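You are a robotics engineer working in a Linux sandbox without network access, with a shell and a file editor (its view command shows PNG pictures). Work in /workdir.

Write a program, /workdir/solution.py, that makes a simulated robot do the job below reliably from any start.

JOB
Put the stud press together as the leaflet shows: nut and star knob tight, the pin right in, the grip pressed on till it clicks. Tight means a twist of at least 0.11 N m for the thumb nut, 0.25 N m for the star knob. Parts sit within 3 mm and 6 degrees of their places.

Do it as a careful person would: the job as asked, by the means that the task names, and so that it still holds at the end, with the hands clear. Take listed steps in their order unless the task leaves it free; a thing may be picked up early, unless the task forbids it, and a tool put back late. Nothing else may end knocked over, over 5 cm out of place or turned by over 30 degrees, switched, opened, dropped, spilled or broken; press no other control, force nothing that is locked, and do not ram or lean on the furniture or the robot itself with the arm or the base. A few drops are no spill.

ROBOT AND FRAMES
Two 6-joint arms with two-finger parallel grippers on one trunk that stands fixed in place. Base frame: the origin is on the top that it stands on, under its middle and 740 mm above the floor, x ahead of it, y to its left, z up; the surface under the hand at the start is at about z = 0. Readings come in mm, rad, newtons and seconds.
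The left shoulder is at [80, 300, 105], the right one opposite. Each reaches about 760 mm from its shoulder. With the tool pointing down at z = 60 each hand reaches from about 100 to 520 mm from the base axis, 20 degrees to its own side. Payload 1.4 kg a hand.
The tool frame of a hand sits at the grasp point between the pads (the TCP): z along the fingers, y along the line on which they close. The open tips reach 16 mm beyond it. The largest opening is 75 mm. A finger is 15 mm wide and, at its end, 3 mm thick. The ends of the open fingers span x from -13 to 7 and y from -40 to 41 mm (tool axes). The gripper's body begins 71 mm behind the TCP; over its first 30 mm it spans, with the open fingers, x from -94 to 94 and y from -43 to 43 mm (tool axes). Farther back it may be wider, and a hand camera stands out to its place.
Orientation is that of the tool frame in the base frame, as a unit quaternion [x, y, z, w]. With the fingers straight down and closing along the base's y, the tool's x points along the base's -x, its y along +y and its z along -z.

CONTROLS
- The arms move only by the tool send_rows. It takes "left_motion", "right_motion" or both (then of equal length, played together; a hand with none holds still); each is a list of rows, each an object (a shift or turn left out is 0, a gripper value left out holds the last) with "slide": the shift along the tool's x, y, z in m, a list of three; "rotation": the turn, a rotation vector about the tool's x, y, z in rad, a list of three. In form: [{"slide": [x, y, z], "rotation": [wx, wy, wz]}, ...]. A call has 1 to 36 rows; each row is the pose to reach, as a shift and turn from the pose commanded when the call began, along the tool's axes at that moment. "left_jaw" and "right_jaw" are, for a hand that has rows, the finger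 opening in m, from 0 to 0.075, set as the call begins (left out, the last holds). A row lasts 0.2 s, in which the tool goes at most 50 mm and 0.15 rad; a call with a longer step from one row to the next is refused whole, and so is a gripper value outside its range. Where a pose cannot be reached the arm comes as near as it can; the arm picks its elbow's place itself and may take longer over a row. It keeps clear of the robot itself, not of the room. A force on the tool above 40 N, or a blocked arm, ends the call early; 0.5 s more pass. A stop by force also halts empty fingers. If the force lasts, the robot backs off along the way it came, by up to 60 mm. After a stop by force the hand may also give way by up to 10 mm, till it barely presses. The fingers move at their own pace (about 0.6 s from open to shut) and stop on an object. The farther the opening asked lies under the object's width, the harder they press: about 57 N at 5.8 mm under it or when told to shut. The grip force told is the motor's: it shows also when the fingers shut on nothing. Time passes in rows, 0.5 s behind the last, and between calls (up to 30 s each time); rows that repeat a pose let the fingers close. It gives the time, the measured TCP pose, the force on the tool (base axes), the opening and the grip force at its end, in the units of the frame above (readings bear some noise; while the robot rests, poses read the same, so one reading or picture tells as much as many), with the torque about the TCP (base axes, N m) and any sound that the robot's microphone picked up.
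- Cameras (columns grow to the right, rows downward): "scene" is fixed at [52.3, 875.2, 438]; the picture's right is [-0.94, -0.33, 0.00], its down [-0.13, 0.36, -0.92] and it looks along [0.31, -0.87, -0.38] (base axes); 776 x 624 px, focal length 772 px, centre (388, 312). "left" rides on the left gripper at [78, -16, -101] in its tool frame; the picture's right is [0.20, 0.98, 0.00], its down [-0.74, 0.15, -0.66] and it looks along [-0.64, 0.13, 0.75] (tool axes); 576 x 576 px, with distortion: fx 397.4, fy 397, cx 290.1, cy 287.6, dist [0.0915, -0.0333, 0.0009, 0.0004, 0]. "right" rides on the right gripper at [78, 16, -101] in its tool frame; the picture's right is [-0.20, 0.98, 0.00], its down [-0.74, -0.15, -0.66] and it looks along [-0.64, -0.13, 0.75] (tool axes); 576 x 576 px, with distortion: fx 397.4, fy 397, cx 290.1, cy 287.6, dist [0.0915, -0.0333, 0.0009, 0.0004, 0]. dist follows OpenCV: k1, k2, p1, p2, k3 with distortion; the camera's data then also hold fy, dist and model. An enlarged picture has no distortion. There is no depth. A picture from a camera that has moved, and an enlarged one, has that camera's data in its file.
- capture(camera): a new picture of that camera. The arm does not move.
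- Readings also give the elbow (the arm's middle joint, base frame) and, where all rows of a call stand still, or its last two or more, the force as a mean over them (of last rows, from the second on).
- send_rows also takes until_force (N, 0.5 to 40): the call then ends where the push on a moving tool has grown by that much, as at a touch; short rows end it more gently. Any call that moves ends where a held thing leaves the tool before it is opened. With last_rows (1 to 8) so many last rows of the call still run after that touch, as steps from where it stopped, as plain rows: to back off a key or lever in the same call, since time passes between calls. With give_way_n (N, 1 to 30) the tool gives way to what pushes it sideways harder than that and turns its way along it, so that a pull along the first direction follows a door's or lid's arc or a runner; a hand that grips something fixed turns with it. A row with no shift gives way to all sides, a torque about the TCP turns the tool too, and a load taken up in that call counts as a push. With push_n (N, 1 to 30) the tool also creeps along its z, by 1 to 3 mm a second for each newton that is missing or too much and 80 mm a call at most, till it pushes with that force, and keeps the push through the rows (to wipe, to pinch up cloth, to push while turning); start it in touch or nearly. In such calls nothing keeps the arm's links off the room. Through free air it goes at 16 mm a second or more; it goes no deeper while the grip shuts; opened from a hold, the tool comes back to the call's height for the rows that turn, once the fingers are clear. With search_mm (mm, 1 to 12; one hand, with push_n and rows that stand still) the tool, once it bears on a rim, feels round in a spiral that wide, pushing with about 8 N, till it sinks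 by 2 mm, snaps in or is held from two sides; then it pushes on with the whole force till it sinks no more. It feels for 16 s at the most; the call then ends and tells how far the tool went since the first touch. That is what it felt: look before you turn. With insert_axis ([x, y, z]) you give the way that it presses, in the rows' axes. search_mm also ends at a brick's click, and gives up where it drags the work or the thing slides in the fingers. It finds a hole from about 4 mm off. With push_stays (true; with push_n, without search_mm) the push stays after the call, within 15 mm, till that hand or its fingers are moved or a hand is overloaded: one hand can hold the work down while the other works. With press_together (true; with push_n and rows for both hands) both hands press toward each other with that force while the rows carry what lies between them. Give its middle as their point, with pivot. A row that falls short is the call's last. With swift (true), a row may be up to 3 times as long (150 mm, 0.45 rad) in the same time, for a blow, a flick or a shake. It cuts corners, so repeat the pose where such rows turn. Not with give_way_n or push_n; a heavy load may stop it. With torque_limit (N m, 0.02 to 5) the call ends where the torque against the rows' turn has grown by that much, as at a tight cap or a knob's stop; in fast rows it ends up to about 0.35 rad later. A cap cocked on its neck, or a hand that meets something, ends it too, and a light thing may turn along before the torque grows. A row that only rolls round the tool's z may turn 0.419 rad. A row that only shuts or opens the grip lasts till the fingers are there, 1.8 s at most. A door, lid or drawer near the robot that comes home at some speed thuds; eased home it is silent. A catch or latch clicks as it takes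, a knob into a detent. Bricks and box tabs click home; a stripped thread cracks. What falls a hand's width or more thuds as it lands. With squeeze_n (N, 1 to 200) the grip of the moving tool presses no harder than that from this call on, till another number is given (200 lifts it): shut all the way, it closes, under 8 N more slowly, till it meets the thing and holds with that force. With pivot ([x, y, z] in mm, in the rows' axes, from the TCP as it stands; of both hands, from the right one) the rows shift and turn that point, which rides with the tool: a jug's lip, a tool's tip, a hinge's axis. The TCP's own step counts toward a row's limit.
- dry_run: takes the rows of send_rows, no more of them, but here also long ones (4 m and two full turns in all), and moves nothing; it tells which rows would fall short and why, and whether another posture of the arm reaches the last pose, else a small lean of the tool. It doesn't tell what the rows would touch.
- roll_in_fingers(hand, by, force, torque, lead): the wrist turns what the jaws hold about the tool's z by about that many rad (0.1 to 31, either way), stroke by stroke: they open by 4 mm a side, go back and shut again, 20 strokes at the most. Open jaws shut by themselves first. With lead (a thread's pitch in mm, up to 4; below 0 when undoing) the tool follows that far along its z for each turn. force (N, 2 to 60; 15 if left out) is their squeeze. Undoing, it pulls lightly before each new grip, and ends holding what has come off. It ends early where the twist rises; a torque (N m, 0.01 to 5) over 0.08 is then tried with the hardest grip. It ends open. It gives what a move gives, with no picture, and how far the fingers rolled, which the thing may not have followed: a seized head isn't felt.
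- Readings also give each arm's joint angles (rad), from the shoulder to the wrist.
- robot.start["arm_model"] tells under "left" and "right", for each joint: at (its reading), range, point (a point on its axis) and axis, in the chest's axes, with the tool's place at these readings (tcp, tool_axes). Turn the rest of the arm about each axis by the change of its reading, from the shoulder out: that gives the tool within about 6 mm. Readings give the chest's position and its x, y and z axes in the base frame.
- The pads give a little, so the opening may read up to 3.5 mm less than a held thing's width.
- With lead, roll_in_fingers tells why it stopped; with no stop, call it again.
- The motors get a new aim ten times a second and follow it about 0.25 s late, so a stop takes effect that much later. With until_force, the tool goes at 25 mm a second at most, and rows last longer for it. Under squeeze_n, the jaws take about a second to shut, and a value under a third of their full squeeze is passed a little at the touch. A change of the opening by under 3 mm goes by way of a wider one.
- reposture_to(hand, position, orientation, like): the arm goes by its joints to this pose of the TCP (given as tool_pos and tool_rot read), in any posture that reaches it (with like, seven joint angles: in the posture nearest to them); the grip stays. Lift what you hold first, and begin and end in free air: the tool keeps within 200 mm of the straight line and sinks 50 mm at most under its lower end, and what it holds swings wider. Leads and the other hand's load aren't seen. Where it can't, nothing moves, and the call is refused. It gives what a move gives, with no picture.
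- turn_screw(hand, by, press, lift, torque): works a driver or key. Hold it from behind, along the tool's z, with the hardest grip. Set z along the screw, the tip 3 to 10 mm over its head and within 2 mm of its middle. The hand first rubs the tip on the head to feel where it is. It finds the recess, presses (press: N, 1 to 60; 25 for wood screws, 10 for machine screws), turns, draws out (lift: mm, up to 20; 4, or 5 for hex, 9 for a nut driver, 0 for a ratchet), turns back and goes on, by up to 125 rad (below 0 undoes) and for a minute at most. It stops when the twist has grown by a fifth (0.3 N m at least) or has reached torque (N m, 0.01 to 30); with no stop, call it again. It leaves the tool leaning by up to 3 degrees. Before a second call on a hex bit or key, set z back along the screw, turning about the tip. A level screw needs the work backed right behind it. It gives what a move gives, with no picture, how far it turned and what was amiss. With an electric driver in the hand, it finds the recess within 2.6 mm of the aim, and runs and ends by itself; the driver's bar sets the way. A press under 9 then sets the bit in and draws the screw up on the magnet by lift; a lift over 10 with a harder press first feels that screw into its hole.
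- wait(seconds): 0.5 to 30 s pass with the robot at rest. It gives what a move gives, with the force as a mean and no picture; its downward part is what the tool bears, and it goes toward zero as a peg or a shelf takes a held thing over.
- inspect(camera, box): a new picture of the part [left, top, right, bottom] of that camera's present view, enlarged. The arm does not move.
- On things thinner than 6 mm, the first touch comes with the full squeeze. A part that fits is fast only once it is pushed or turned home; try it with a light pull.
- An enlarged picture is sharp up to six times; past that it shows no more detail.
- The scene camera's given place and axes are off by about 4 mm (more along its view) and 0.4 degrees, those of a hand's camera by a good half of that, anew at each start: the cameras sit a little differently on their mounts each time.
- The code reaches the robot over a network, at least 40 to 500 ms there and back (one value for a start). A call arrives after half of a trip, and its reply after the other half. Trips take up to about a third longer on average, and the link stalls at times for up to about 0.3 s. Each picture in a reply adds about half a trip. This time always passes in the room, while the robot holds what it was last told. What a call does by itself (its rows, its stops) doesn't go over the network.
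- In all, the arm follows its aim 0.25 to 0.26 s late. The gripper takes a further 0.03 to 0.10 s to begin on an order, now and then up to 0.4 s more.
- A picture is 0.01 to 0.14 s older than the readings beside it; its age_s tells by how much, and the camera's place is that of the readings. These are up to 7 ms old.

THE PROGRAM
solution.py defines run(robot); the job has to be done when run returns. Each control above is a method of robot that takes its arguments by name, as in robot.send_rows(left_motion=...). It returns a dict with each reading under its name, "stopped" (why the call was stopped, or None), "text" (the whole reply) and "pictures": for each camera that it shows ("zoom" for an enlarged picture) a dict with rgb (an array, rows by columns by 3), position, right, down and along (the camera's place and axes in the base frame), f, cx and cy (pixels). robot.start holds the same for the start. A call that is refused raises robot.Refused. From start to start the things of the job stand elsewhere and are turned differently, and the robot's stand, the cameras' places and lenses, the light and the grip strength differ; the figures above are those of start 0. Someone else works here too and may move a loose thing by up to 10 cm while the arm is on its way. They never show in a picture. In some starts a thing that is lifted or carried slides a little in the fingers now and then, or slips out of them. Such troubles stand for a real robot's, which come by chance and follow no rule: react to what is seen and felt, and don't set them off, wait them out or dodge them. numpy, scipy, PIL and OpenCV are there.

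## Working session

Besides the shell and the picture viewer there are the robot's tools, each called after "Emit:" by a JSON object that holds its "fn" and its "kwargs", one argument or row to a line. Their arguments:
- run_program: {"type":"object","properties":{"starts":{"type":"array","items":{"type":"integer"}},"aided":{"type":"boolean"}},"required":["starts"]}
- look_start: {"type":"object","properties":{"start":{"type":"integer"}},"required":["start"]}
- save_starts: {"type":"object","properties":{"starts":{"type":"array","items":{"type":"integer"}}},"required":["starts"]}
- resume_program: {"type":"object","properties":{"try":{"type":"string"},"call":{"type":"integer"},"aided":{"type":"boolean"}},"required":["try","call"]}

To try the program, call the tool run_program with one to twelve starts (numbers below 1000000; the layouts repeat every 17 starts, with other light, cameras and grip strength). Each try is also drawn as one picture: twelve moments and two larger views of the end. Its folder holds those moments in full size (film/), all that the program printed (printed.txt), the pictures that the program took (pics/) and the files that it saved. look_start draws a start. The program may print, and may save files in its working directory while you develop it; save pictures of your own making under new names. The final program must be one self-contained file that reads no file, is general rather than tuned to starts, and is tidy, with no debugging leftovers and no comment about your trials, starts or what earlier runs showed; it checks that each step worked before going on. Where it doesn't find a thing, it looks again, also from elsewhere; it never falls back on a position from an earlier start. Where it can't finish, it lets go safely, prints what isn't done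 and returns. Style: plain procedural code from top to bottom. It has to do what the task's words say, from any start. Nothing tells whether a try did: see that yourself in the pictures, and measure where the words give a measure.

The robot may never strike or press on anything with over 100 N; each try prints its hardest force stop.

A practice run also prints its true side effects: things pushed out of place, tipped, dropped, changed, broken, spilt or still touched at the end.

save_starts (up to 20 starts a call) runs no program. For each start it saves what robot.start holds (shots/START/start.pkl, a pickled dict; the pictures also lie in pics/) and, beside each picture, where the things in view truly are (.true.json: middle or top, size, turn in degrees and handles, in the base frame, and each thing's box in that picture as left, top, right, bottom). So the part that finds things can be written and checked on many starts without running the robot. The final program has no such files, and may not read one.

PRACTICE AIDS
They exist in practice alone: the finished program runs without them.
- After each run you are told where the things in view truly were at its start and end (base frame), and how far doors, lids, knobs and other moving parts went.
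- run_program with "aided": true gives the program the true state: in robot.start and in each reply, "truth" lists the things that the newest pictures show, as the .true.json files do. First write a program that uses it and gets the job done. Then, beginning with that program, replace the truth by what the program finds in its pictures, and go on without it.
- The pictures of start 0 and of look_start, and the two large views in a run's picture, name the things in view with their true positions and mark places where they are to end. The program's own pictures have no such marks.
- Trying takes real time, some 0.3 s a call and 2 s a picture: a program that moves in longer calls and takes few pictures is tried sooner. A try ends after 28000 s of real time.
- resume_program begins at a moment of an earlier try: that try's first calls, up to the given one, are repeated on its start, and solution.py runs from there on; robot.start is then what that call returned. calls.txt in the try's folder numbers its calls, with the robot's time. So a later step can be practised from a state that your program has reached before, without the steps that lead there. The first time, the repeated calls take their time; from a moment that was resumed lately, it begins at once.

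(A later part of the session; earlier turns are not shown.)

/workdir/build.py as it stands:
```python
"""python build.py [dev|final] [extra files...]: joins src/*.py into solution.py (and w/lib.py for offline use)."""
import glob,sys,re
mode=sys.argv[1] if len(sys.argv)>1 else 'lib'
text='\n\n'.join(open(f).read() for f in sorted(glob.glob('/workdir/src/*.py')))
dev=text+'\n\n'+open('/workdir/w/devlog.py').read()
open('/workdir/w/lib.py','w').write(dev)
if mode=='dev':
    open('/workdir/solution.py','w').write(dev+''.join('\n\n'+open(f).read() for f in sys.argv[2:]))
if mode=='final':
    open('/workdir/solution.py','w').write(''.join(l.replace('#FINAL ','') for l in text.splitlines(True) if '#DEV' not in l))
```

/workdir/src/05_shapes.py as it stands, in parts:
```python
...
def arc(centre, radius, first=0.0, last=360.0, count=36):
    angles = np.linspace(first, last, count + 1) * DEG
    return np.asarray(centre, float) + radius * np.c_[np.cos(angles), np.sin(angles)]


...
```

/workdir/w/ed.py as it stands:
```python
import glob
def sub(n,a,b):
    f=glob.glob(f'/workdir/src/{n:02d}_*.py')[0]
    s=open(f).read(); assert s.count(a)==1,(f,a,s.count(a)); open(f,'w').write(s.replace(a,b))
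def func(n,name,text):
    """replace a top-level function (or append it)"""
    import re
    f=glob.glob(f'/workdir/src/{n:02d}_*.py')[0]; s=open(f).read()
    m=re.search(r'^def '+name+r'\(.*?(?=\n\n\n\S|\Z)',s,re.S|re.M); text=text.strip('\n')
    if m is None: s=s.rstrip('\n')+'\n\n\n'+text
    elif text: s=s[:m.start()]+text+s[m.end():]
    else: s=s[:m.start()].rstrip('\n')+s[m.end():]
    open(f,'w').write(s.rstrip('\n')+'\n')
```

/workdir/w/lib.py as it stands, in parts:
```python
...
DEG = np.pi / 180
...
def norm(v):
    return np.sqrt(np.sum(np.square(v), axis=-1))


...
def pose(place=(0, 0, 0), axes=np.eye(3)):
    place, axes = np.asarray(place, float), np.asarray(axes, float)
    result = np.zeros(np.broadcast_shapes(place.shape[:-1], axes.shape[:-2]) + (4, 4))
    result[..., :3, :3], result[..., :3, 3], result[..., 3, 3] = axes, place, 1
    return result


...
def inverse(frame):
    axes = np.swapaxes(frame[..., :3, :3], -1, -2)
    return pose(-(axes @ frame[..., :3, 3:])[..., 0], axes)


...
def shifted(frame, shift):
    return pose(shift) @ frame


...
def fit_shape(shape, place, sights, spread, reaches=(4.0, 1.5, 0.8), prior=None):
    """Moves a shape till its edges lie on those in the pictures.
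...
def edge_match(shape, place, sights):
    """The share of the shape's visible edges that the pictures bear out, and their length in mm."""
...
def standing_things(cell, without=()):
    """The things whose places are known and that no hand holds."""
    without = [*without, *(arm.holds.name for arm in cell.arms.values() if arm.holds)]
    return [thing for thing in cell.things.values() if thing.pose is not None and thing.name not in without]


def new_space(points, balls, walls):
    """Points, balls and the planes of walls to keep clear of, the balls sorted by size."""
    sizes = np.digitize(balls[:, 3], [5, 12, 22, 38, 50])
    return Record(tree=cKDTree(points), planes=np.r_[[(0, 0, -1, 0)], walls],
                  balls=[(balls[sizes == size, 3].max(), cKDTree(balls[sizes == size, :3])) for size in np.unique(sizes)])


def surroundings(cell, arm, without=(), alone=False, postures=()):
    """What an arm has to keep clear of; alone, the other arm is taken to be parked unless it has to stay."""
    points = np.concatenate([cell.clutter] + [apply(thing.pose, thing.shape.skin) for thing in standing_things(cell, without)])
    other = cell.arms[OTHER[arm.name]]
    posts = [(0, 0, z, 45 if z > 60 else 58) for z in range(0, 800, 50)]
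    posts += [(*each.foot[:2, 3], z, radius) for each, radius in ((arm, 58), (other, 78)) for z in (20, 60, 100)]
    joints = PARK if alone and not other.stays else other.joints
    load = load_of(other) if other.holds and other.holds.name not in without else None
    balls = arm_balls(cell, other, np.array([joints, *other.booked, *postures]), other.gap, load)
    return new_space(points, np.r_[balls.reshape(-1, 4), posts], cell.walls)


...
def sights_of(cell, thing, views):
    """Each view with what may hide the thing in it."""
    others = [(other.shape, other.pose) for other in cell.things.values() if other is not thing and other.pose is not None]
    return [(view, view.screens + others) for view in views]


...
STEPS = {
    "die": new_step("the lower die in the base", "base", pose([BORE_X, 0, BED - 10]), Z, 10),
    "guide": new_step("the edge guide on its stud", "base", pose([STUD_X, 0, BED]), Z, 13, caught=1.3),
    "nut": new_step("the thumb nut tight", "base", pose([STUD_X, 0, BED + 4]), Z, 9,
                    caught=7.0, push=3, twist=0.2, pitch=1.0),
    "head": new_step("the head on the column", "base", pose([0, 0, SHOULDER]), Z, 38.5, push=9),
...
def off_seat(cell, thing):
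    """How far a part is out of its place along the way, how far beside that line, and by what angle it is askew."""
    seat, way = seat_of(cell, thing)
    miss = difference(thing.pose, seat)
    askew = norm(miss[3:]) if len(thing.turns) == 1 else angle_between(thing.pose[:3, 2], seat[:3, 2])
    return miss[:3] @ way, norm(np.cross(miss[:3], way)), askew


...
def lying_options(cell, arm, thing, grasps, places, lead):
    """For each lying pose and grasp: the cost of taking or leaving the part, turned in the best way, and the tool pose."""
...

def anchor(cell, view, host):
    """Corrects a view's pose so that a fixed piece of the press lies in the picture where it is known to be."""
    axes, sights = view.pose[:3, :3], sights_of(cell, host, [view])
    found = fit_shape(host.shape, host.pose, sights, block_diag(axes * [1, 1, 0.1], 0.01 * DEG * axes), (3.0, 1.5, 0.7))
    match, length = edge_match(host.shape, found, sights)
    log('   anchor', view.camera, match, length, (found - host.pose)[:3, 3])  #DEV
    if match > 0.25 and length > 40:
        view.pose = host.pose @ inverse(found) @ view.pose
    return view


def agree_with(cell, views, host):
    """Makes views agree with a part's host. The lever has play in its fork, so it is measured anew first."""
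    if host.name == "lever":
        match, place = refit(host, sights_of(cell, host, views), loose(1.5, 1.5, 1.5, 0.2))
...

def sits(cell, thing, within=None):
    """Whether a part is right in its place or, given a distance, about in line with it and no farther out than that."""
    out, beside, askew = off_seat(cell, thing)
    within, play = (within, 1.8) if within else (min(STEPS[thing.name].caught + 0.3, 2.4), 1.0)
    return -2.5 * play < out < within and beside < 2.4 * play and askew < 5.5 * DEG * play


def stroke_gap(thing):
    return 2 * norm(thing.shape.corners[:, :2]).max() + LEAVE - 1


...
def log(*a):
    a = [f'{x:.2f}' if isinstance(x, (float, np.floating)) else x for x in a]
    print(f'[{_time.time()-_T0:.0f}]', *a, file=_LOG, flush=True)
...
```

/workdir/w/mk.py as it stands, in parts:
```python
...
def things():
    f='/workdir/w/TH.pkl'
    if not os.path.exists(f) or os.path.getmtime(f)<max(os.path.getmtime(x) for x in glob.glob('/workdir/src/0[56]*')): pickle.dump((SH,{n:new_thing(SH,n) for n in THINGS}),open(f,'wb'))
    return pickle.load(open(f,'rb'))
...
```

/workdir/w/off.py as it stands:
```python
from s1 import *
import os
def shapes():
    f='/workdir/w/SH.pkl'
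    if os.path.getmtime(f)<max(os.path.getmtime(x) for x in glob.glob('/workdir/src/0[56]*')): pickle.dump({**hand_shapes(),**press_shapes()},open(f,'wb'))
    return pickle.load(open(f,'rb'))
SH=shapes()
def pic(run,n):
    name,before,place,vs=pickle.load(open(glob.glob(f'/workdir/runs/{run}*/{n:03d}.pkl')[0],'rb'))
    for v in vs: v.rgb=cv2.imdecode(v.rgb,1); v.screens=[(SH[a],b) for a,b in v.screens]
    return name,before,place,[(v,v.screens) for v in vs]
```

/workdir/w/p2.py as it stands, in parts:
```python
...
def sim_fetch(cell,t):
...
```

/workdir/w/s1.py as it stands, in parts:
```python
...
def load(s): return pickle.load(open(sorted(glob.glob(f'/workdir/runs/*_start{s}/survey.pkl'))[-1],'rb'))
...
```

View /workdir/w/m.png

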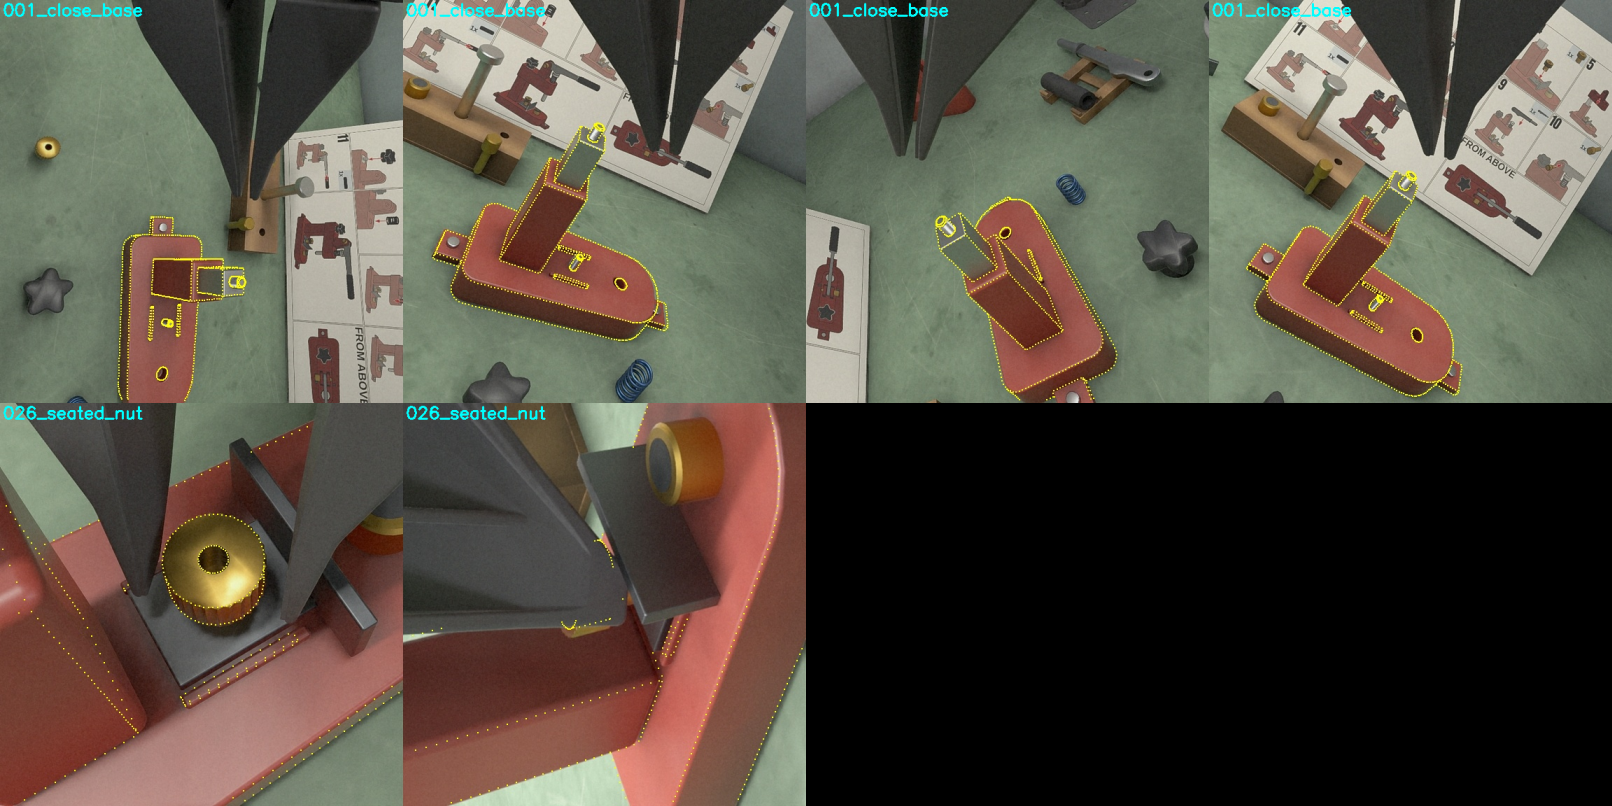

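```bash
cd /workdir/w && cat > b3.py <<'E'
from off import *
for n in (26,29,33):
    name,before,place,sights=pic('019_start42',n)
    for v,scr in sights:
        base=[p for s,p in scr if s is SH['base']][0]
        s2=[(v,[(s,p) for s,p in scr if s is not SH['base']]+[(SH['nut'],place)])]
        print(n,v.camera,[round(edge_match(SH['base'],shifted(base,Y*d),s2)[0],2) for d in np.arange(-4,4.1,.5)])
        axes=v.pose[:3,:3]; t=time.time()
        for d in ([0,0,0],[2.5,0,0],[-2.5,0,0],[0,2.5,0],[0,-2.5,0]):
          for sp,re in ((1,(3,1.5,.7)),(2,(1.5,.7))):
            f=fit_shape(SH['base'],shifted(base,axes@d),s2,block_diag(axes * [sp, sp, 0.1], 0.01 * DEG * axes),re,base)
            print('   ',d,np.round(edge_match(SH['base'],f,s2)[0],3),(f-base)[:3,3],end='')
          print()
        print(time.time()-t)
E
python3 b3.py; sed -n '/^def press_shapes/,/^def /p' ../src/06_parts.py | head -40
```

```text
26 left [np.float64(0.59), np.float64(0.66), np.float64(0.76), np.float64(0.7), np.float64(0.62), np.float64(0.62), np.float64(0.62), np.float64(0.64), np.float64(0.65), np.float64(0.62), np.float64(0.61), np.float64(0.59), np.float64(0.6), np.float64(0.59), np.float64(0.57), np.float64(0.56), np.float64(0.56)]
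    [0, 0, 0] 0.651 [-0.   -0.07  0.06]    [0, 0, 0] 0.653 [ 0.   -0.04  0.07]
    [2.5, 0, 0] 0.612 [-0.02  0.78 -0.13]    [2.5, 0, 0] 0.588 [ 0.03  1.93 -0.27]
    [-2.5, 0, 0] 0.778 [-0.01 -2.93  0.54]    [-2.5, 0, 0] 0.778 [-0.01 -2.95  0.54]
    [0, 2.5, 0] 0.778 [-0.01 -2.92  0.55]    [0, 2.5, 0] 0.413 [ 1.86 -1.86  1.31]
    [0, -2.5, 0] 0.654 [-0.01  0.01  0.03]    [0, -2.5, 0] 0.321 [-1.01  1.08 -0.81]
0.44029998779296875
26 right [np.float64(0.46), np.float64(0.48), np.float64(0.49), np.float64(0.49), np.float64(0.53), np.float64(0.57), np.float64(0.62), np.float64(0.64), np.float64(0.66), np.float64(0.65), np.float64(0.59), np.float64(0.54), np.float64(0.51), np.float64(0.51), np.float64(0.51), np.float64(0.5), np.float64(0.48)]
    [0, 0, 0] 0.665 [0.03 0.1  0.03]    [0, 0, 0] 0.665 [0.03 0.09 0.02]
    [2.5, 0, 0] 0.666 [0.03 0.1  0.03]    [2.5, 0, 0] 0.43 [0.28 0.68 0.98]
    [-2.5, 0, 0] 0.665 [0.03 0.09 0.03]    [-2.5, 0, 0] 0.586 [-0.31 -0.38 -0.59]
    [0, 2.5, 0] 0.666 [0.03 0.1  0.03]    [0, 2.5, 0] 0.574 [ 0.42 -0.88 -0.24]
    [0, -2.5, 0] 0.665 [0.03 0.1  0.02]    [0, -2.5, 0] 0.467 [-1.05  1.26  0.14]
0.39729905128479004
29 left [np.float64(0.71), np.float64(0.75), np.float64(0.65), np.float64(0.6), np.float64(0.62), np.float64(0.63), np.float64(0.64), np.float64(0.64), np.float64(0.62), np.float64(0.61), np.float64(0.61), np.float64(0.6), np.float64(0.6), np.float64(0.58), np.float64(0.56), np.float64(0.55), np.float64(0.55)]
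    [0, 0, 0] 0.64 [ 0.   -0.6   0.19]    [0, 0, 0] 0.639 [-0.   -0.39  0.13]
    [2.5, 0, 0] 0.594 [ 0.01  1.45 -0.18]    [2.5, 0, 0] 0.59 [ 0.03  1.69 -0.24]
    [-2.5, 0, 0] 0.78 [-0.   -3.68  0.66]    [-2.5, 0, 0] 0.753 [-0.   -3.42  0.6 ]
    [0, 2.5, 0] 0.777 [ 0.   -3.59  0.62]    [0, 2.5, 0] 0.422 [ 1.7  -1.01  1.07]
    [0, -2.5, 0] 0.597 [-0.01  1.4  -0.16]    [0, -2.5, 0] 0.331 [-1.37  1.45 -0.99]
0.33907318115234375
29 right [np.float64(0.47), np.float64(0.48), np.float64(0.49), np.float64(0.5), np.float64(0.54), np.float64(0.58), np.float64(0.61), np.float64(0.63), np.float64(0.65), np.float64(0.64), np.float64(0.58), np.float64(0.53), np.float64(0.52), np.float64(0.52), np.float64(0.51), np.float64(0.5), np.float64(0.48)]
    [0, 0, 0] 0.655 [0.02 0.1  0.04]    [0, 0, 0] 0.655 [0.02 0.1  0.04]
    [2.5, 0, 0] 0.653 [0.02 0.1  0.04]    [2.5, 0, 0] 0.424 [0.28 0.68 0.97]
    [-2.5, 0, 0] 0.655 [0.02 0.09 0.03]    [-2.5, 0, 0] 0.579 [-0.32 -0.35 -0.61]
    [0, 2.5, 0] 0.657 [0.02 0.09 0.03]    [0, 2.5, 0] 0.57 [ 0.41 -0.92 -0.25]
    [0, -2.5, 0] 0.655 [0.02 0.09 0.02]    [0, -2.5, 0] 0.458 [-0.88  1.27  0.3 ]
0.37992262840270996
33 left [np.float64(0.59), np.float64(0.62), np.float64(0.72), np.float64(0.74), np.float64(0.63), np.float64(0.6), np.float64(0.62), np.float64(0.64), np.float64(0.65), np.float64(0.64), np.float64(0.62), np.float64(0.62), np.float64(0.59), np.float64(0.59), np.float64(0.58), np.float64(0.57), np.float64(0.56)]
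    [0, 0, 0] 0.654 [-0.02 -0.14  0.09]    [0, 0, 0] 0.652 [-0.02 -0.07  0.08]
    [2.5, 0, 0] 0.631 [-0.02  0.52 -0.07]    [2.5, 0, 0] 0.614 [ 0.01  1.58 -0.2 ]
    [-2.5, 0, 0] 0.774 [-0.02 -2.76  0.48]    [-2.5, 0, 0] 0.773 [-0.03 -2.75  0.48]
    [0, 2.5, 0] 0.773 [-0.02 -2.75  0.48]    [0, 2.5, 0] 0.382 [ 1.81 -1.4   1.15]
    [0, -2.5, 0] 0.653 [-0.01  0.02  0.08]    [0, -2.5, 0] 0.424 [-0.73  1.05 -0.47]
0.5464015007019043
33 right [np.float64(0.47), np.float64(0.49), np.float64(0.49), np.float64(0.49), np.float64(0.53), np.float64(0.56), np.float64(0.59), np.float64(0.63), np.float64(0.65), np.float64(0.65), np.float64(0.58), np.float64(0.53), np.float64(0.52), np.float64(0.52), np.float64(0.53), np.float64(0.51), np.float64(0.49)]
    [0, 0, 0] 0.664 [0.01 0.09 0.06]    [0, 0, 0] 0.662 [0.01 0.09 0.06]
    [2.5, 0, 0] 0.662 [0.01 0.09 0.06]    [2.5, 0, 0] 0.431 [0.31 0.64 0.99]
    [-2.5, 0, 0] 0.665 [0.01 0.09 0.05]    [-2.5, 0, 0] 0.576 [-0.27 -0.36 -0.57]
    [0, 2.5, 0] 0.666 [0.01 0.08 0.04]    [0, 2.5, 0] 0.551 [ 0.51 -1.07 -0.28]
    [0, -2.5, 0] 0.665 [0.01 0.09 0.05]    [0, -2.5, 0] 0.485 [-0.8   1.36  0.4 ]
0.41463637351989746
def press_shapes():
    bed = np.r_[arc((-28, 28), 12, 87, 180, 8), arc((-28, -28), 12, 180, 273, 8),
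                arc((94, -3.1), 30.2, -87, 0, 9), arc((94, 3.1), 30.2, 0, 87, 9)]
    beam = np.r_[arc((-15.6, 12), 6, 90, 180, 5), arc((-15.6, -12), 6, 180, 270, 5), arc((BORE_X, 0), 18, -90, 90, 16)]
    cheek = np.r_[[(PIVOT_X - 15.7, 39.2), (PIVOT_X + 15.7, 39.2)], arc((PIVOT_X, PIVOT_Z), 12.6, 0, 180, 16)]
    bar = np.r_[arc((0, 0), 10.8, 90, 270, 16), [(112.3, -6.8), (112.3, 7.0)]]
    square = 10.8 * np.array([(1, 1), (1, -1), (-1, -1), (-1, 1)])
    return {
        "base": new_shape(
            [prism(bed, 0, 23.3), box((-16.3, 16.3), (-15.7, 15.7), (23.3, 103.8)),
             box((-9.8, 9.8), (-9.8, 9.8), (103.8, 143.2)), lathe([(3.9, 143.2), (3.9, 153.8), (2.9, 154.8)]),
             lathe([(2.9, 23.3), (2.9, 36.2), (2.1, 37)], (STUD_X, 0)),
             box((-60, -40), (-11.8, 11.8), (0, 6.2)), box((122, 143.8), (-11.8, 11.8), (0, 6.2)),
             box((28, 57), (13.7, 15.7), (23.3, 25.9)), box((28, 57), (-15.7, -13.7), (23.3, 25.9))],
            [rim(arc((BORE_X, 0), 5.5), 23.4, 1)], 2.5),
        "die": new_shape([lathe([(4.3, 0), (5, 0.8), (5, 10)]), lathe([(10, 10), (10, 20.9), (8.8, 22)])],
                         [rim(arc((0, 0), 6.5), 22, 1)]),
        "guide": new_shape([box((-17.8, 18.2), (-12.9, 12.9), (0, 3.8)), box((18.2, 21.9), (-25.9, 25.9), (0, 20))],
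                           [rim(arc((0, 0), 3.7), 3.8, 1), rim(arc((0, 0), 3.7), 0, -1)]),
        "nut": new_shape([lathe([(5.9, 0), (5.9, 14)]), lathe([(10.2, 14), (10.2, 24)])],
                         [rim(arc((0, 0), 3), 24, 1), rim(arc((0, 0), 3), 0, -1)]),
        "head": new_shape(
            [prism(beam, 0.4, 39.2), prism(cheek, 4.8, 12.3, 1), prism(cheek, -12.3, -4.8, 1)],
            [rim(outline, level, facing) for level, facing in ((0.3, -1), (39.7, 1))
             for outline in (arc((BORE_X, 0), 6.6), square)]
            + [rim(arc((PIVOT_X, PIVOT_Z), 4.4), 12.3 * side, side, 1) for side in (1, -1)], 2.0),
        "knob": new_shape([lathe([(12.9, 0), (12.9, 8)]), lathe([(9, 8), (9, 13.2)])] + star_lobes()),
        "spring": new_shape([lathe([(9.2, 0.4), (9.2, 25.6)])],
                            [rim(arc((0, 0), 7.3), 25.6, 1), rim(arc((0, 0), 7.3), 0.4, -1)], wire=coil()),
        "ram": new_shape([lathe([(5, 0), (5.95, 1), (5.95, 100)]), lathe([(11.4, 100), (11.4, 107), (10.5, 108)])]),
        "lever": new_shape(
            [prism(bar, -3.8, 3.8, 1), prism([(21.5, -9), (32, -15.6), (39.8, -15.6), (51.6, -8.7)], -3.8, 3.8, 1),
             lathe([(8.9, 112.3), (8.9, COLLAR)], axis=0), lathe([(5.95, COLLAR), (5.95, 158), (4.5, 160)], axis=0)],
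            [rim(arc((0, 0), 4.4), 3.8 * side, side, 1) for side in (1, -1)], 2.0),
        "pin": new_shape([lathe([(2.1, 0), (3.95, 3.2), (3.95, 30)]), lathe([(7.5, 30), (7.5, 42), (6.5, 43)])]),
        "grip": new_shape([lathe([(10.7, 0), (10.7, 75), (8.5, 79), (5, 80)])], [rim(arc((0, 0), 6.2), 0, -1)]),
        "block": new_shape([box((-68, 68), (-25, 25), (0, 35.8))], spacing=3.0),
        "rest": new_shape([box((-24, 24), (-8.5, 3), (0, 4))]
                          + [box((24 * side, 40 * side), ys, zs) for side in (1, -1)
                             for ys, zs in (((-45, 46), (0, 11.7)), ((15.5, 18.5), (11.7, 16.5)), ((44, 47), (11.7, 16.5)))],
```

```bash
cd /workdir/w && python3 - <<'E'
from ed import *
func(13,'anchor','''
def anchor(cell, view, host):
    """Corrects a view's pose so that a fixed piece of the press lies in the picture where it is known to be."""
    axes, sights = view.pose[:3, :3], sights_of(cell, host, [view])
    spread = block_diag(axes * [1.5, 1.5, 0.1], 0.01 * DEG * axes)
    starts = [host.pose, *shifted(host.pose, arc((0, 0), 3.5, 0, 315, 8) @ axes.T[:2])]
    found = max((fit_shape(host.shape, start, sights, spread, (3.0, 1.5, 0.7), host.pose) for start in starts),
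                key=lambda place: edge_match(host.shape, place, sights)[0] - 0.008 * norm((place - host.pose)[:3, 3]))
    match, length = edge_match(host.shape, found, sights)
    log('   anchor', view.camera, match, length, (found - host.pose)[:3, 3])  #DEV
    if match > 0.25 and length > 40:
        view.pose = host.pose @ inverse(found) @ view.pose
    return view
''')
func(13,'sits','''
def sits(cell, thing, within=None):
    """Whether a part is right in its place or, given a distance, about in line with it and no farther out than that.

    Only the spring has no stud or bore to centre it.
    """
    out, beside, askew = off_seat(cell, thing)
    within, play = (within, 1.8) if within else (min(STEPS[thing.name].caught + 0.3, 2.4), 1.0)
    return -2.5 * play < out < within and beside < (2.4 if thing.name == "spring" else 4.3) and askew < 5.5 * DEG * play
''')
E
sed -n '/^def arc/,/^def /p' ../src/05_shapes.py | head -5; sed -n '/^def possible_grasps/,/^def new_thing/p' ../src/06_parts.py; sed -n '/^def new_thing/,$p' ../src/06_parts.py;  sed -n '1,/^def hand_shapes/p' ../src/06_parts.py; cat p2.py; cd ..; grep "plan head\|SNAP before head" runs/019_start38/log.txt
```

```text
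def arc(centre, radius, first=0.0, last=360.0, count=36):
    angles = np.linspace(first, last, count + 1) * DEG
    return np.asarray(centre, float) + radius * np.c_[np.cos(angles), np.sin(angles)]


def possible_grasps(shapes, name):
    """All the ways to hold a part: its poses in the tool's frame, with the width between the pads and a cost."""
    found = []
    for point, closing, width, cost in PINCHES.get(name, []):
        for spot, extra in PAD_SPOTS:
            for side in (1,) if THINGS[name][1] == ROUND else (1, -1):
                for angle in np.arange(0, 360, 15) * DEG:
                    grasp = pose(spot) @ turn(Y, angle) @ turn(X, np.pi / 2) @ upright(side * closing) @ pose(-np.array(point))
                    points = apply(grasp, shapes[name].skin[::3])
                    if (distance_to(shapes["palm"].solids, points, 6.0).min() > 5 and distance_to(
                            shapes["finger"].solids, np.c_[points[:, 0], abs(points[:, 1]) - width / 2 - 1, points[:, 2]], 1.0).min() > 0):
                        found.append((grasp, width, cost + extra))
    return Record(**{key: np.array([row[k] for row in found]) for k, key in enumerate(("poses", "widths", "costs"))})


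def new_thing(shapes, name):
def new_thing(shapes, name):
    shape, (colour, symmetry, lift) = shapes[name], THINGS[name]
    rests = resting_poses(shape, symmetry)
    return Record(name=name, shape=shape, colour=colour, lift=lift, weight=WEIGHTS.get(name, 0.3),
                  turns=turn(Z, np.arange(symmetry) * 2 * np.pi / symmetry), grasps=possible_grasps(shapes, name),
                  rests=rests[:1] if name in ("base", "block", "rest") else rests, pairs=None,
                  pose=None, not_at=[], spin=np.eye(4), match=0.7, checked=False, handled=False, fitted=False, failures=0)
# ---------------------------------------------------------------- the hands, the press and its parts
# The press's frame: on the bench under the column, x toward the die, z up.

BED, SHOULDER, HEAD_HEIGHT, COLLAR = 24.0, 105.0, 40.0, 118.3
STUD_X, PIVOT_X, BORE_X, PIVOT_Z = 43.2, 52.2, 88.0, 83.2


def hand_shapes():
import os; os.environ['OPENBLAS_NUM_THREADS']='1'
from mk import *
import lib
def sim_fetch(cell,t):
    plan=make_plan(cell,t,0); out=[]; t0=time.time()
    for moves in range(9):
        arm=holder_of(cell,t)
        for count in (24,90,None):
            cost,move,args=best_carry(cell,arm,plan,.7*moves) if arm else best_pick(cell,t,plan)
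            if count is None or cost<(np.inf if len(plan.places)>24 else 16 if len(plan.places) else 11 if plan.passing else 7): break
            plan=make_plan(cell,t,count)
        a=args[0]; out.append(f'{a.name[0]}:{move and move.__name__} {cost:.1f}')
        if not np.isfinite(cost): break
        if move is None:
            out.append(f'w{a.width:.0f} z{args[1][:3,2].round(1)} x{args[1][:3,0].round(1)} at{apply(inverse(a.grasp),8*Z).round()}')
            st=STEPS[t.name]; t.spin=inverse(cell.things[st.host].pose@st.seat)@args[1]@a.grasp
            if st.twist: out.append(np.array(stroke_ends(cell,a,t))/DEG)
            break
        if move is pick_up: a.holds,a.grasp,a.width=t,inverse(args[2])@t.pose,args[3]; a.gap=a.width
        if move is put_down: t.pose=args[1]@a.grasp; a.holds=None
        if move is hand_over: b=cell.arms[OTHER[a.name]]; a.holds=None; b.holds,b.grasp,b.width=t,args[2],args[3]; b.gap=b.width
    print(' ',t.name,*out,len(plan.places),f'{time.time()-t0:.0f}s'); return args
for s in map(int,sys.argv[2:]):
    cell=getcell(s); print('layout',s,cell.things['base'].pose[:2,3]); left,right=cell.arms.values()
    for n in STEPS:
        t=cell.things[n]
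        if n=='spring' and t.pose[2,2]<0: t.pose=t.pose@pose([0,0,26])@turn(X,np.pi)
        if n in os.environ.get('FLIP',''): t.pose=t.pose@pose(2*t.shape.bounds.mean(0))@turn(X,np.pi) if t.pose[2,2]>0 else t.pose
        if n in sys.argv[1] or sys.argv[1]=='all':
            if n=='lever': reserve_room(cell)
            args=sim_fetch(cell,t)
            if n=='lever' and right.holds: right.reserved=[joints_for(right,args[1])]
        t.pose=seat_of(cell,t)[0]
        if n!='lever':
            for a in cell.arms.values(): a.holds=None; a.stays=False; a.reserved=[]
[711] SNAP before head call 370 t 907.50 cpu 96.05
[730]  plan head inf pick_up left 90
[733] SNAP before head call 378 t 935.10 cpu 106.24
[740]  plan head inf pick_up left 90
[742] SNAP before head call 380 t 942.90 cpu 111.89
[748]  plan head inf pick_up left 90
[751] SNAP before head call 382 t 951.00 cpu 117.85
[758]  plan head inf pick_up left 90
```

```bash
cd /workdir/w && sed -n '/^THINGS\|^PINCHES\|^PAD_SPOTS\|^WEIGHTS/,/^$/p' ../src/06_parts.py; cat > b4.py <<'E'
from off import *
import lib
n,cell=pickle.load(open('/workdir/runs/019_start38/snap_378.pkl','rb'))
t=cell.things['head']; print(t.pose)
for o in standing_things(cell): print(o.name,o.pose[:3,3].round())
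print(len(cell.clutter),cell.clutter[norm(cell.clutter[:,:2]-t.pose[:2,3])<150].round()[:10])
def trial(tag):
    for arm in cell.arms.values():
        c,tools=lying_options(cell,arm,t,t.grasps,t.pose[None],30*Z); k=np.argsort(c[0])[:4]
        print(tag,arm.name,np.isfinite(c).sum(),c[0,k],[ (tools[0,j][:3,3].round(),tools[0,j][:3,2].round(1)) for j in k[:2] if np.isfinite(c[0,j])])
trial('now')
lib.MOST_DROOP=99; trial('nodroop')
ns=lib.new_space
lib.new_space=lambda p,b,w: ns(p,b[norm(b[:,:2])>1],w); trial('nomast')
lib.new_space=lambda p,b,w: ns(p[:1],b,w); trial('nothings')
lib.new_space=lambda p,b,w: ns(p[:1],b[norm(b[:,:2])>1],w); trial('neither')
lib.new_space=lambda p,b,w: ns(p,b[-22:],w); trial('no other arm')
E
python3 b4.py; ls ../runs/019_start38/*head*.jpg; cd ..; w/M 019_start38 2 0.8 $(ls runs/019_start38/*close_head*.jpg | head -1 | xargs basename | cut -c1-3 | sed 's/^0*//')
```

```text
THINGS = {"base": (RED, 1, 0), "head": (RED, 1, 0), "block": (WOOD, 2, 0), "rest": (WOOD, 1, 0),
          "lever": (GREY, 1, 9), "grip": (GREY, ROUND, 11.5), "ram": (GREY, ROUND, 4), "knob": (GREY, 5, 0),
          "guide": (GREY, 1, 0), "spring": (BLUE, ROUND, 0), "nut": (BRASS, ROUND, 0), "die": (BRASS, ROUND, 26),
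          "pin": (BRASS, ROUND, 6)}

WEIGHTS = {"head": 4.7, "lever": 1.7, "ram": 1.0, "guide": 0.6, "spring": 0.05}

PINCHES = {
    "die": [((0, 0, 17), X, 20, 0), ((0, 0, 4.5), X, 10, 3)],
    "guide": [((20, 0, 13), X, 4, 0), ((20, 0, 12), Y, 52, 0.6)],
    "nut": [((0, 0, 20), X, 20.4, 0), ((0, 0, 5.5), X, 12, 3)],
    "head": [((50, 0, 72), Y, 24.6, 0), ((47, 0, 24), Y, 36, 0.5), ((20, 0, 20), Z, 40, 2)],
    "knob": [((1.4, 0, 19), X, 37, 0), ((0, 0, 4), X, 26, 3)],
    "spring": [((0, 0, 16), X, 18.4, 0)],
    "ram": [((0, 0, 104), X, 22.8, 0), ((0, 0, 60), X, 12, 0)],
    "lever": [((x, 0, 0), Y, 8, abs(x - 68) / 35) for x in (25, 65, 85, 105)]
             + [((x, 0, 0), Z, 21.6 - x / 14.5, abs(x - 70) / 40) for x in (64, 76, 100)],
    "pin": [((0, 0, 37.5), X, 15, 0), ((0, 0, 40), X, 15, 0.6), ((0, 0, 14), X, 8, 1)],
    "grip": [((0, 0, z), X, 21.4, abs(z - 44) / 40) for z in (18, 40, 48, 62)],
}

PAD_SPOTS = [((0, 0, 10.5), 0.7), ((-3, 0, 4.5), 0.2), ((-7, 0, -2), 0.0)]

[[  0.36  -0.93  -0.    76.28]
 [  0.93   0.36  -0.   -68.8 ]
 [  0.    -0.     1.     0.91]
 [  0.     0.     0.     1.  ]]
base [286.  90.   2.]
head [ 76. -69.   1.]
block [347. 292.   0.]
rest [ 232. -120.    0.]
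lever [202. -56.  16.]
grip [262. -79.  22.]
ram [347. 292.   4.]
knob [165. 115.  -0.]
guide [285.  47.  26.]
spring [ 406. -198.   -1.]
nut [286.  47.  30.]
die [286.   2.  17.]
pin [218.  51.   0.]
24645 [[-58. -32.   2.]
 [-58. -32.   8.]
 [-58. -30.  14.]
 [-58. -30.  20.]
 [-58. -26.  22.]
 [-58. -20.  22.]
 [-58. -14.  22.]
 [-58.  -8.  22.]
 [-56. -32.   2.]
 [-56. -32.   8.]]
now left 0 [inf inf inf inf] []
now right 0 [inf inf inf inf] []
nodroop left 0 [inf inf inf inf] []
nodroop right 0 [inf inf inf inf] []
nomast left 19 [0.   0.02 0.08 0.11] [(array([ 97., -16.,  71.]), array([ 0.,  0., -1.])), (array([ 96., -16.,  69.]), array([-0.1, -0.2, -1. ]))]
nomast right 20 [0.   0.02 0.08 0.1 ] [(array([ 92., -29.,  71.]), array([ 0.,  0., -1.])), (array([ 92., -28.,  69.]), array([ 0.1,  0.2, -1. ]))]
nothings left 0 [inf inf inf inf] []
nothings right 0 [inf inf inf inf] []
neither left 19 [0.   0.02 0.08 0.11] [(array([ 97., -16.,  71.]), array([ 0.,  0., -1.])), (array([ 96., -16.,  69.]), array([-0.1, -0.2, -1. ]))]
neither right 20 [0.   0.02 0.08 0.1 ] [(array([ 92., -29.,  71.]), array([ 0.,  0., -1.])), (array([ 92., -28.,  69.]), array([ 0.1,  0.2, -1. ]))]
no other arm left 0 [inf inf inf inf] []
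no other arm right 0 [inf inf inf inf] []
../runs/019_start38/037_close_head.jpg
```

View /workdir/w/m.png

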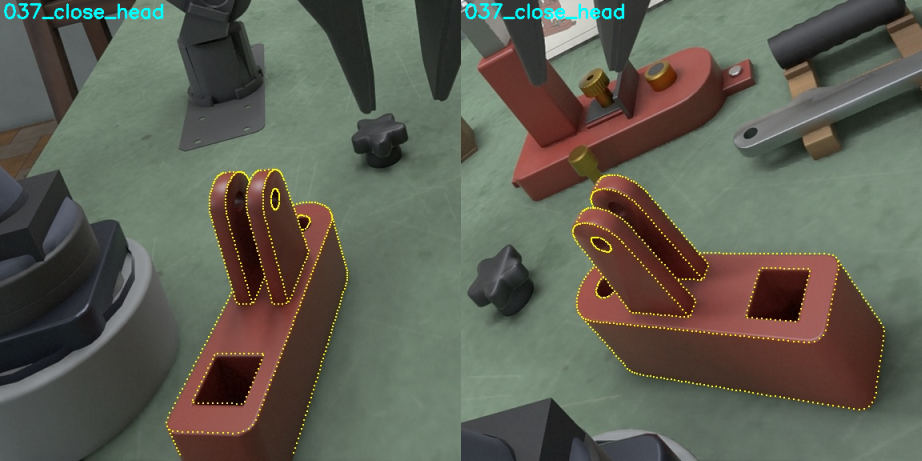

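```bash
cd /workdir/w && python3 - <<'E'
from ed import *
sub(8,"posts = [(0, 0, z, 45 if z > 60 else 58) for z in range(0, 800, 50)]","posts = [(0, 0, z, np.interp(z, [30, 70, 100], [58, 40, 30])) for z in range(0, 800, 20)]")
sub(8,"[5, 12, 22, 38, 50]","[5, 12, 22, 32, 43, 50, 60]")
E
cd .. && python3 build.py lib && cd w && cat > b4.py <<'E'
from off import *
import lib,sys
sys.argv=['x','x']
from p2 import sim_fetch
for k in range(4):
    n,cell=pickle.load(open('/workdir/runs/019_start38/snap_378.pkl','rb'))
    t=cell.things['head']
    if not k:
      for arm in cell.arms.values():
        c,tools=lying_options(cell,arm,t,t.grasps,t.pose[None],30*Z); k=np.argsort(c[0])[:4]
        print(arm.name,np.isfinite(c).sum(),c[0,k],[ (tools[0,j][:3,3].round(),tools[0,j][:3,2].round(1)) for j in k[:2] if np.isfinite(c[0,j])])
    sim_fetch(cell,t)
E
python3 b4.py; cd ..; X='settle\|anchor\|turn \|STOP\|line\|feed' W=150 w/L 019_start47 'before lever' 'hover lever' | head -70
```

```text
left 16 [0.02 0.08 0.12 0.18] [(array([ 96., -16.,  69.]), array([-0.1, -0.2, -1. ])), (array([ 96., -18.,  68.]), array([-0.2, -0.5, -0.9]))]
right 16 [0.   0.02 0.08 0.1 ] [(array([ 92., -29.,  71.]), array([ 0.,  0., -1.])), (array([ 92., -28.,  69.]), array([ 0.1,  0.2, -1. ]))]
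  head r:pick_up 6.7 r:put_down 6.7 r:pick_up 3.7 r:put_down 3.7 r:pick_up 0.7 r:None -3.0 w25 z[-0.   0.7 -0.7] x[ 0.  -0.7 -0.7] at[48. -0. 60.] 24 2s
  head r:pick_up 4.4 r:put_down 4.4 r:pick_up 0.7 r:None -1.6 w25 z[-0.   0.7 -0.7] x[ 0.  -0.7 -0.7] at[48. -0. 60.] 24 3s
  head r:pick_up 3.7 r:put_down 3.7 r:pick_up 0.7 r:None -1.5 w25 z[-0.   0.5 -0.9] x[ 0.  -0.9 -0.5] at[51. -0. 60.] 24 2s
  head r:pick_up 4.0 r:put_down 4.0 r:pick_up 1.0 r:None -1.5 w25 z[-0.   0.5 -0.9] x[ 0.  -0.9 -0.5] at[51.  0. 60.] 24 2s
[1361] SNAP before lever call 765 t 1848.50 cpu 186.82
[1381] close pin 2 match 0.87 0.00 [-0.2 -0.45 -0.24 -0.01 -0.03 -178.72] [330.3 2.08 -0.26]
[1389] reserve [inf, 3.7, 5.0, inf, 5.7, 7.6, 6.2, inf, 8.5]
[1454] close lever 1 match 0.66 0.00 [-0. 0.54 0.3 0.01 0.01 -0.14] [149.11 -234.88 16.26]
[1454] plan lever 9.98 pick_up right 0
[1470] hover lever right match 0.73 476.82 [-0.6 -0.51 0. -0. -0. 0.]
[1627] SNAP before lever call 845 t 2100.80 cpu 302.99
[1627] plan lever 1.28 None right 0
[1627] SNAP got lever call 846 t 2102.00 cpu 303.18
[1673] plan pin inf None left 90
[1673] TROUBLE no way was found to get the pin to its place
[1700] grasp pin 1 match 0.94 [0.61 0.15 -0.84 -0.01 -0.31 0.01] gap 13.50
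[1713] grasp lever 1 match 0.84 [0.96 0.14 0.5 -0.08 0.42 -0.04] gap 7.80
[1718] SNAP before lever call 868 t 2173.20 cpu 351.19
[1728] close pin 2 match 0.28 0.00 [1.67 1.12 -1.71 4.49 -5.93 -0.87] [249.74 223.12 0.09]
[1824] hunt pin (0.8, 260, 198, 7, 0.1) (0.8, 260, 198, 7, 0.1) (0.8, 260, 198, 7, 0.1)
[1877] hunt lever (0.72, 356, -378, 10, 1.0) (0.72, 356, -378, 10, 1.0) (0.72, 356, -377, 11, -1.0)
[1894] close pin 2 match 0.82 0.00 [-0.09 -0.29 0.28 0.01 0.01 0.36] [249.06 224.37 4.07]
[1900] reserve [inf, 3.7, 5.0, inf, 5.7, inf, 6.4, inf, 8.5]
[1909] close lever 2 match 0.61 0.00 [0.15 1.68 -1.16 -1.37 2. 0.02] [425.56 -385.78 17.44]
[1909] plan lever 4.43 pick_up right 0
[1912] hover lever right match 0.20 340.60 [-1.37 -5.82 -0. -0. -0. -3.06]
[1913] SNAP before lever call 966 t 2421.00 cpu 440.45
[1919] reserve [inf, 3.7, 5.0, inf, 5.7, 12.1, 6.2, inf, 8.5]
[1926] close lever 2 match 0.70 0.00 [-0.68 -1.85 2.02 0.02 -0.06 -0.13] [424.88 -387.63 19.45]
[1926] plan lever 4.43 pick_up right 0
[1929] hover lever right match 0.66 347.00 [0.6 -0.64 0.03 0. 0.01 -0.17]
```

```bash
cd /workdir; awk -F'[][]' '$2>=1470 && $2<=1730' runs/019_start47/log.txt | grep -v 'settle\|anchor\| pic ' | tr -s ' ' | cut -c1-150;  awk -F'[][]' '$2>=1929 && $2<=2100' runs/019_start47/log.txt | grep 'plan\|SNAP' | tr -s ' ' | cut -c1-150 | head -12; grep -A1 "hover lever right match 0.20\|close lever 2 match 0.61\|close pin 2 match 0.28" runs/019_start47/log.txt | grep pic
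```

```text
[1470] hover lever right match 0.73 476.82 [-0.6 -0.51 0. -0. -0. 0. ]
[1473] shut 17.00 of 17.19 58.30 [-0.13 1.24 0.65 0.06 0.3 -0.19]
[1477] grasp lever 1 match 0.85 [-0.94 0.11 -0.21 0.02 -0.06 -0.09] gap 17.00
[1477] plan lever 8.58 hand_over right 0
[1483] grasp lever 1 match 0.82 [ 0.25 0.25 -1.51 -0.01 0.8 -0.01] gap 17.00
[1492] hover lever left match 0.78 407.65 [ 0.66 0.44 -0.21 -0.08 -0.09 -0.74]
[1497] shut 7.60 of 8.00 58.00 [ 0.05 0.54 -0.38 0.27 0.01 -0.25]
[1502] grasp lever 2 match 0.77 [ 0.13 0.19 0.37 0.04 -0.06 -0.4 ] gap 7.60
[1502] plan lever 4.35 hand_over left 0
[1510] grasp lever 1 match 0.82 [ 0.07 -0.06 0.04 -0. -0.39 -0. ] gap 7.60
[1517] hover lever right match 0.79 233.02 [-0.12 0.27 -0.21 -0.16 -0.66 -0.05]
[1522] shut 7.80 of 8.00 57.80 [0.66 0.03 0.17 0.24 0.03 0.03]
[1527] grasp lever 2 match 0.75 [ 0.68 -0.42 -0.76 0.26 -0.39 0.43] gap 7.80
[1527] plan lever -0.82 None right 0
[1528] SNAP got lever call 831 t 2031.90 cpu 253.13
[1543] plan pin 9.14 pick_up left 24
[1558] hover pin left match 0.81 147.91 [ 1.84 -3.44 0.02 0. 0. 0.13]
[1562] shut 13.50 of 15 58.20 [ 0.52 -0.43 0.62 0.07 -0.21 0.35]
[1566] grasp pin 1 match 0.91 [ 0.91 -0.02 -3.79 0.01 0.71 -0.02] gap 13.50
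[1609] plan pin inf None left 90
[1609] TROUBLE no way was found to get the pin to its place
[1627] SNAP before lever call 845 t 2100.80 cpu 302.99
[1627] plan lever 1.28 None right 0
[1627] SNAP got lever call 846 t 2102.00 cpu 303.18
[1673] plan pin inf None left 90
[1673] TROUBLE no way was found to get the pin to its place
[1700] grasp pin 1 match 0.94 [ 0.61 0.15 -0.84 -0.01 -0.31 0.01] gap 13.50
[1713] grasp lever 1 match 0.84 [ 0.96 0.14 0.5 -0.08 0.42 -0.04] gap 7.80
[1718] SNAP before lever call 868 t 2173.20 cpu 351.19
[1728] close pin 2 match 0.28 0.00 [ 1.67 1.12 -1.71 4.49 -5.93 -0.87] [249.74 223.12 0.09]
[1936] plan lever 0.62 None right 0
[1937] SNAP got lever call 983 t 2456.60 cpu 449.54
[1938] plan pin 3.71 pick_up left 0
[1953] plan pin 1.16 None left 0
[1954] plan lever 1.32 None right 0
[1955] SNAP held lever call 997 t 2482.00 cpu 451.46
[1971] SNAP hover lever call 1005 t 2501.20 cpu 453.96
[2012] SNAP before pin call 1030 t 2534.20 cpu 464.50
[2013] plan pin 1.86 None left 0
[2014] SNAP held pin call 1031 t 2536.10 cpu 465.32
[2029] SNAP hover pin call 1039 t 2551.70 cpu 468.17
[1728]       pic 122
[1909]       pic 124
[1912]       pic 125
```

```bash
cd /workdir; for p in "44 missed the ram" "48 missed the grip" "48 spring does not" "39 no longer"; do set -- $p; s=$1; shift; grep -B14 "TROUBLE.*$*" runs/019_start$s/log.txt | grep -v 'anchor' | tr -s ' ' | cut -c1-130 | tail -11; echo; done
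```

```text
[1022] pic 59
[1064] plan ram 9.46 pick_up left 90
[1075] settle [-1.99 -1.85 -0.83] [-0.07 0.19 -0.36]
[1076] settle [-0. -0.11 0.18] [-0.19 -0.13 -0.05]
[1076] hover ram left match 0.65 124.37 [ 2.08 3.36 0. -0. -0. -0.24]
[1076] pic 60
[1077] settle [ 0.25 2.56 -1.67] [-0.03 0.07 0.05]
[1078] settle [-0.02 1.64 -1.48] [0.05 0.11 0.16]
[1078] settle [-0.1 1.54 -1.37] [0.21 0.04 0.22]
[1080] shut 15.50 of 12.00 60.10 [-1.9 -0.05 3. -0.52 0.06 -0.19]
[1082] TROUBLE the fingers missed the ram

[1522] close grip 2 match 0.56 0.00 [-0.12 0.33 1.06 -0. -0. -0.01] [ 225.49 -218.76 23.33]
[1522] pic 102
[1526] plan grip 1.65 pick_up right 0
[1534] settle [-0.69 -1.64 0.05] [-0.28 0.18 -0.37]
[1534] settle [ 0.09 -0.68 0.8 ] [-0.09 -0.24 0.02]
[1535] hover grip right match 0.82 204.14 [-0.57 -0.66 0. -0. -0. -0.05]
[1535] pic 103
[1536] settle [-0.36 1.54 -0.44] [0.21 0.07 0.21]
[1536] settle [-0.07 -0.16 0.28] [ 0.11 -0.15 0.07]
[1537] shut 28.90 of 21.40 53.10 [ 0.62 0.16 -0.48 -0.27 0.11 0.01]
[1539] TROUBLE the fingers missed the grip

[992] grasp spring 2 match 0.73 [-2.07 -0.81 0.09 -0.05 -0.04 0.11] gap 17.40
[992] pic 54
[992] line [-2.82 0.72 -1.39 -0.18 -0.32 -0.08]
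[996] grasp spring 2 match 0.73 [ 0.17 -0.26 0.03 0.01 0.06 0.04] gap 17.40
[996] pic 55
[996] line [-0.17 0.23 -0.4 0.33 -0.04 0.02]
[998] feed 0 -0.48 [ 0.17 -0.17 -0.48 0.17 0. -0. ] [ 0.69 -0.19 1.04]
[1003] seated spring match 0.80 [-0.67 2.68 0.39] [-0.98 -2.49 -0.67 0.08 -0.38 0.42]
[1004] pic 56
[1004] TROUBLE the spring does not sit right

[964] SNAP before spring call 493 t 1396.60 cpu 119.05
[971] close spring 2 match 0.86 0.00 [ -0.38 -0.21 1.36 -0.03 0.01 123.26] [435.68 163.77 0.45]
[971] pic 51
[973] plan spring 1.73 pick_up right 0
[981] settle [ 2.23 -0.07 -2.44] [-0.45 0.03 0.06]
[982] settle [-0.78 0.19 1.44] [ 0.3 0.01 -0.25]
[982] settle [-0.65 0.32 1.64] [ 0.11 -0.01 -0.01]
[983] settle [-0.82 0.55 0.52] [0.21 0. 0.09]
[983] hover spring right match 0.16 352.57 [ 1.67 -0.98 0. 0. 0. -0.02]
[984] pic 52
[984] TROUBLE the spring is no longer where it was
```

```bash
cd /workdir; w/M 019_start44 4 0.62 59 60 61; cp w/m.png w/ma.png; w/M 019_start48 4 0.62 55 56 102 103 104; cp w/m.png w/mb.png; w/M 019_start39 4 0.62 52; python3 -c "
import cv2,numpy as np
ims=[cv2.imread(f'/workdir/w/{n}.png') for n in ('ma','mb','m')]
s=ims[2].shape[0]; t=[im[y:y+s,x:x+s] for im in ims for y in range(0,im.shape[0]-5,s) for x in range(0,im.shape[1]-5,s)]; t=[x for x in t if x.max()>0]
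while len(t)%5: t.append(t[0]*0)
cv2.imwrite('/workdir/w/m.png',np.vstack([np.hstack(t[i:i+5]) for i in range(0,len(t),5)]))"; grep -A12 "TROUBLE.*missed" runs/019_start4[48]/log.txt | grep "close\|plan\|shut\|hover" | tr -s ' ' | cut -c20-170
```

```text
g.txt-[1096] close ram 2 match 0.78 0.00 [ 0.87 0.52 -95.52 3.07 179.96 0.05] [314.93 151.43 4.17]
g.txt-[1098] plan ram 1.34 pick_up right 0
g.txt-[1105] hover ram right match 0.83 219.99 [-0.31 -0.41 -0. -0. -0. 0.16]
g.txt-[1109] shut 21.70 of 22.80 59.70 [-0.4 0.35 0.17 0.2 -0.04 0.18]
g.txt-[1565] close grip 2 match 0.63 0.00 [ 1.15 -0.07 -0.79 0.01 0. -0.34] [ 226.64 -218.83 22.54]
g.txt-[1571] plan grip 1.65 pick_up right 0
g.txt-[1581] hover grip right match 0.75 228.38 [-2.1 0.24 0.01 -0. -0. 0.09]
```

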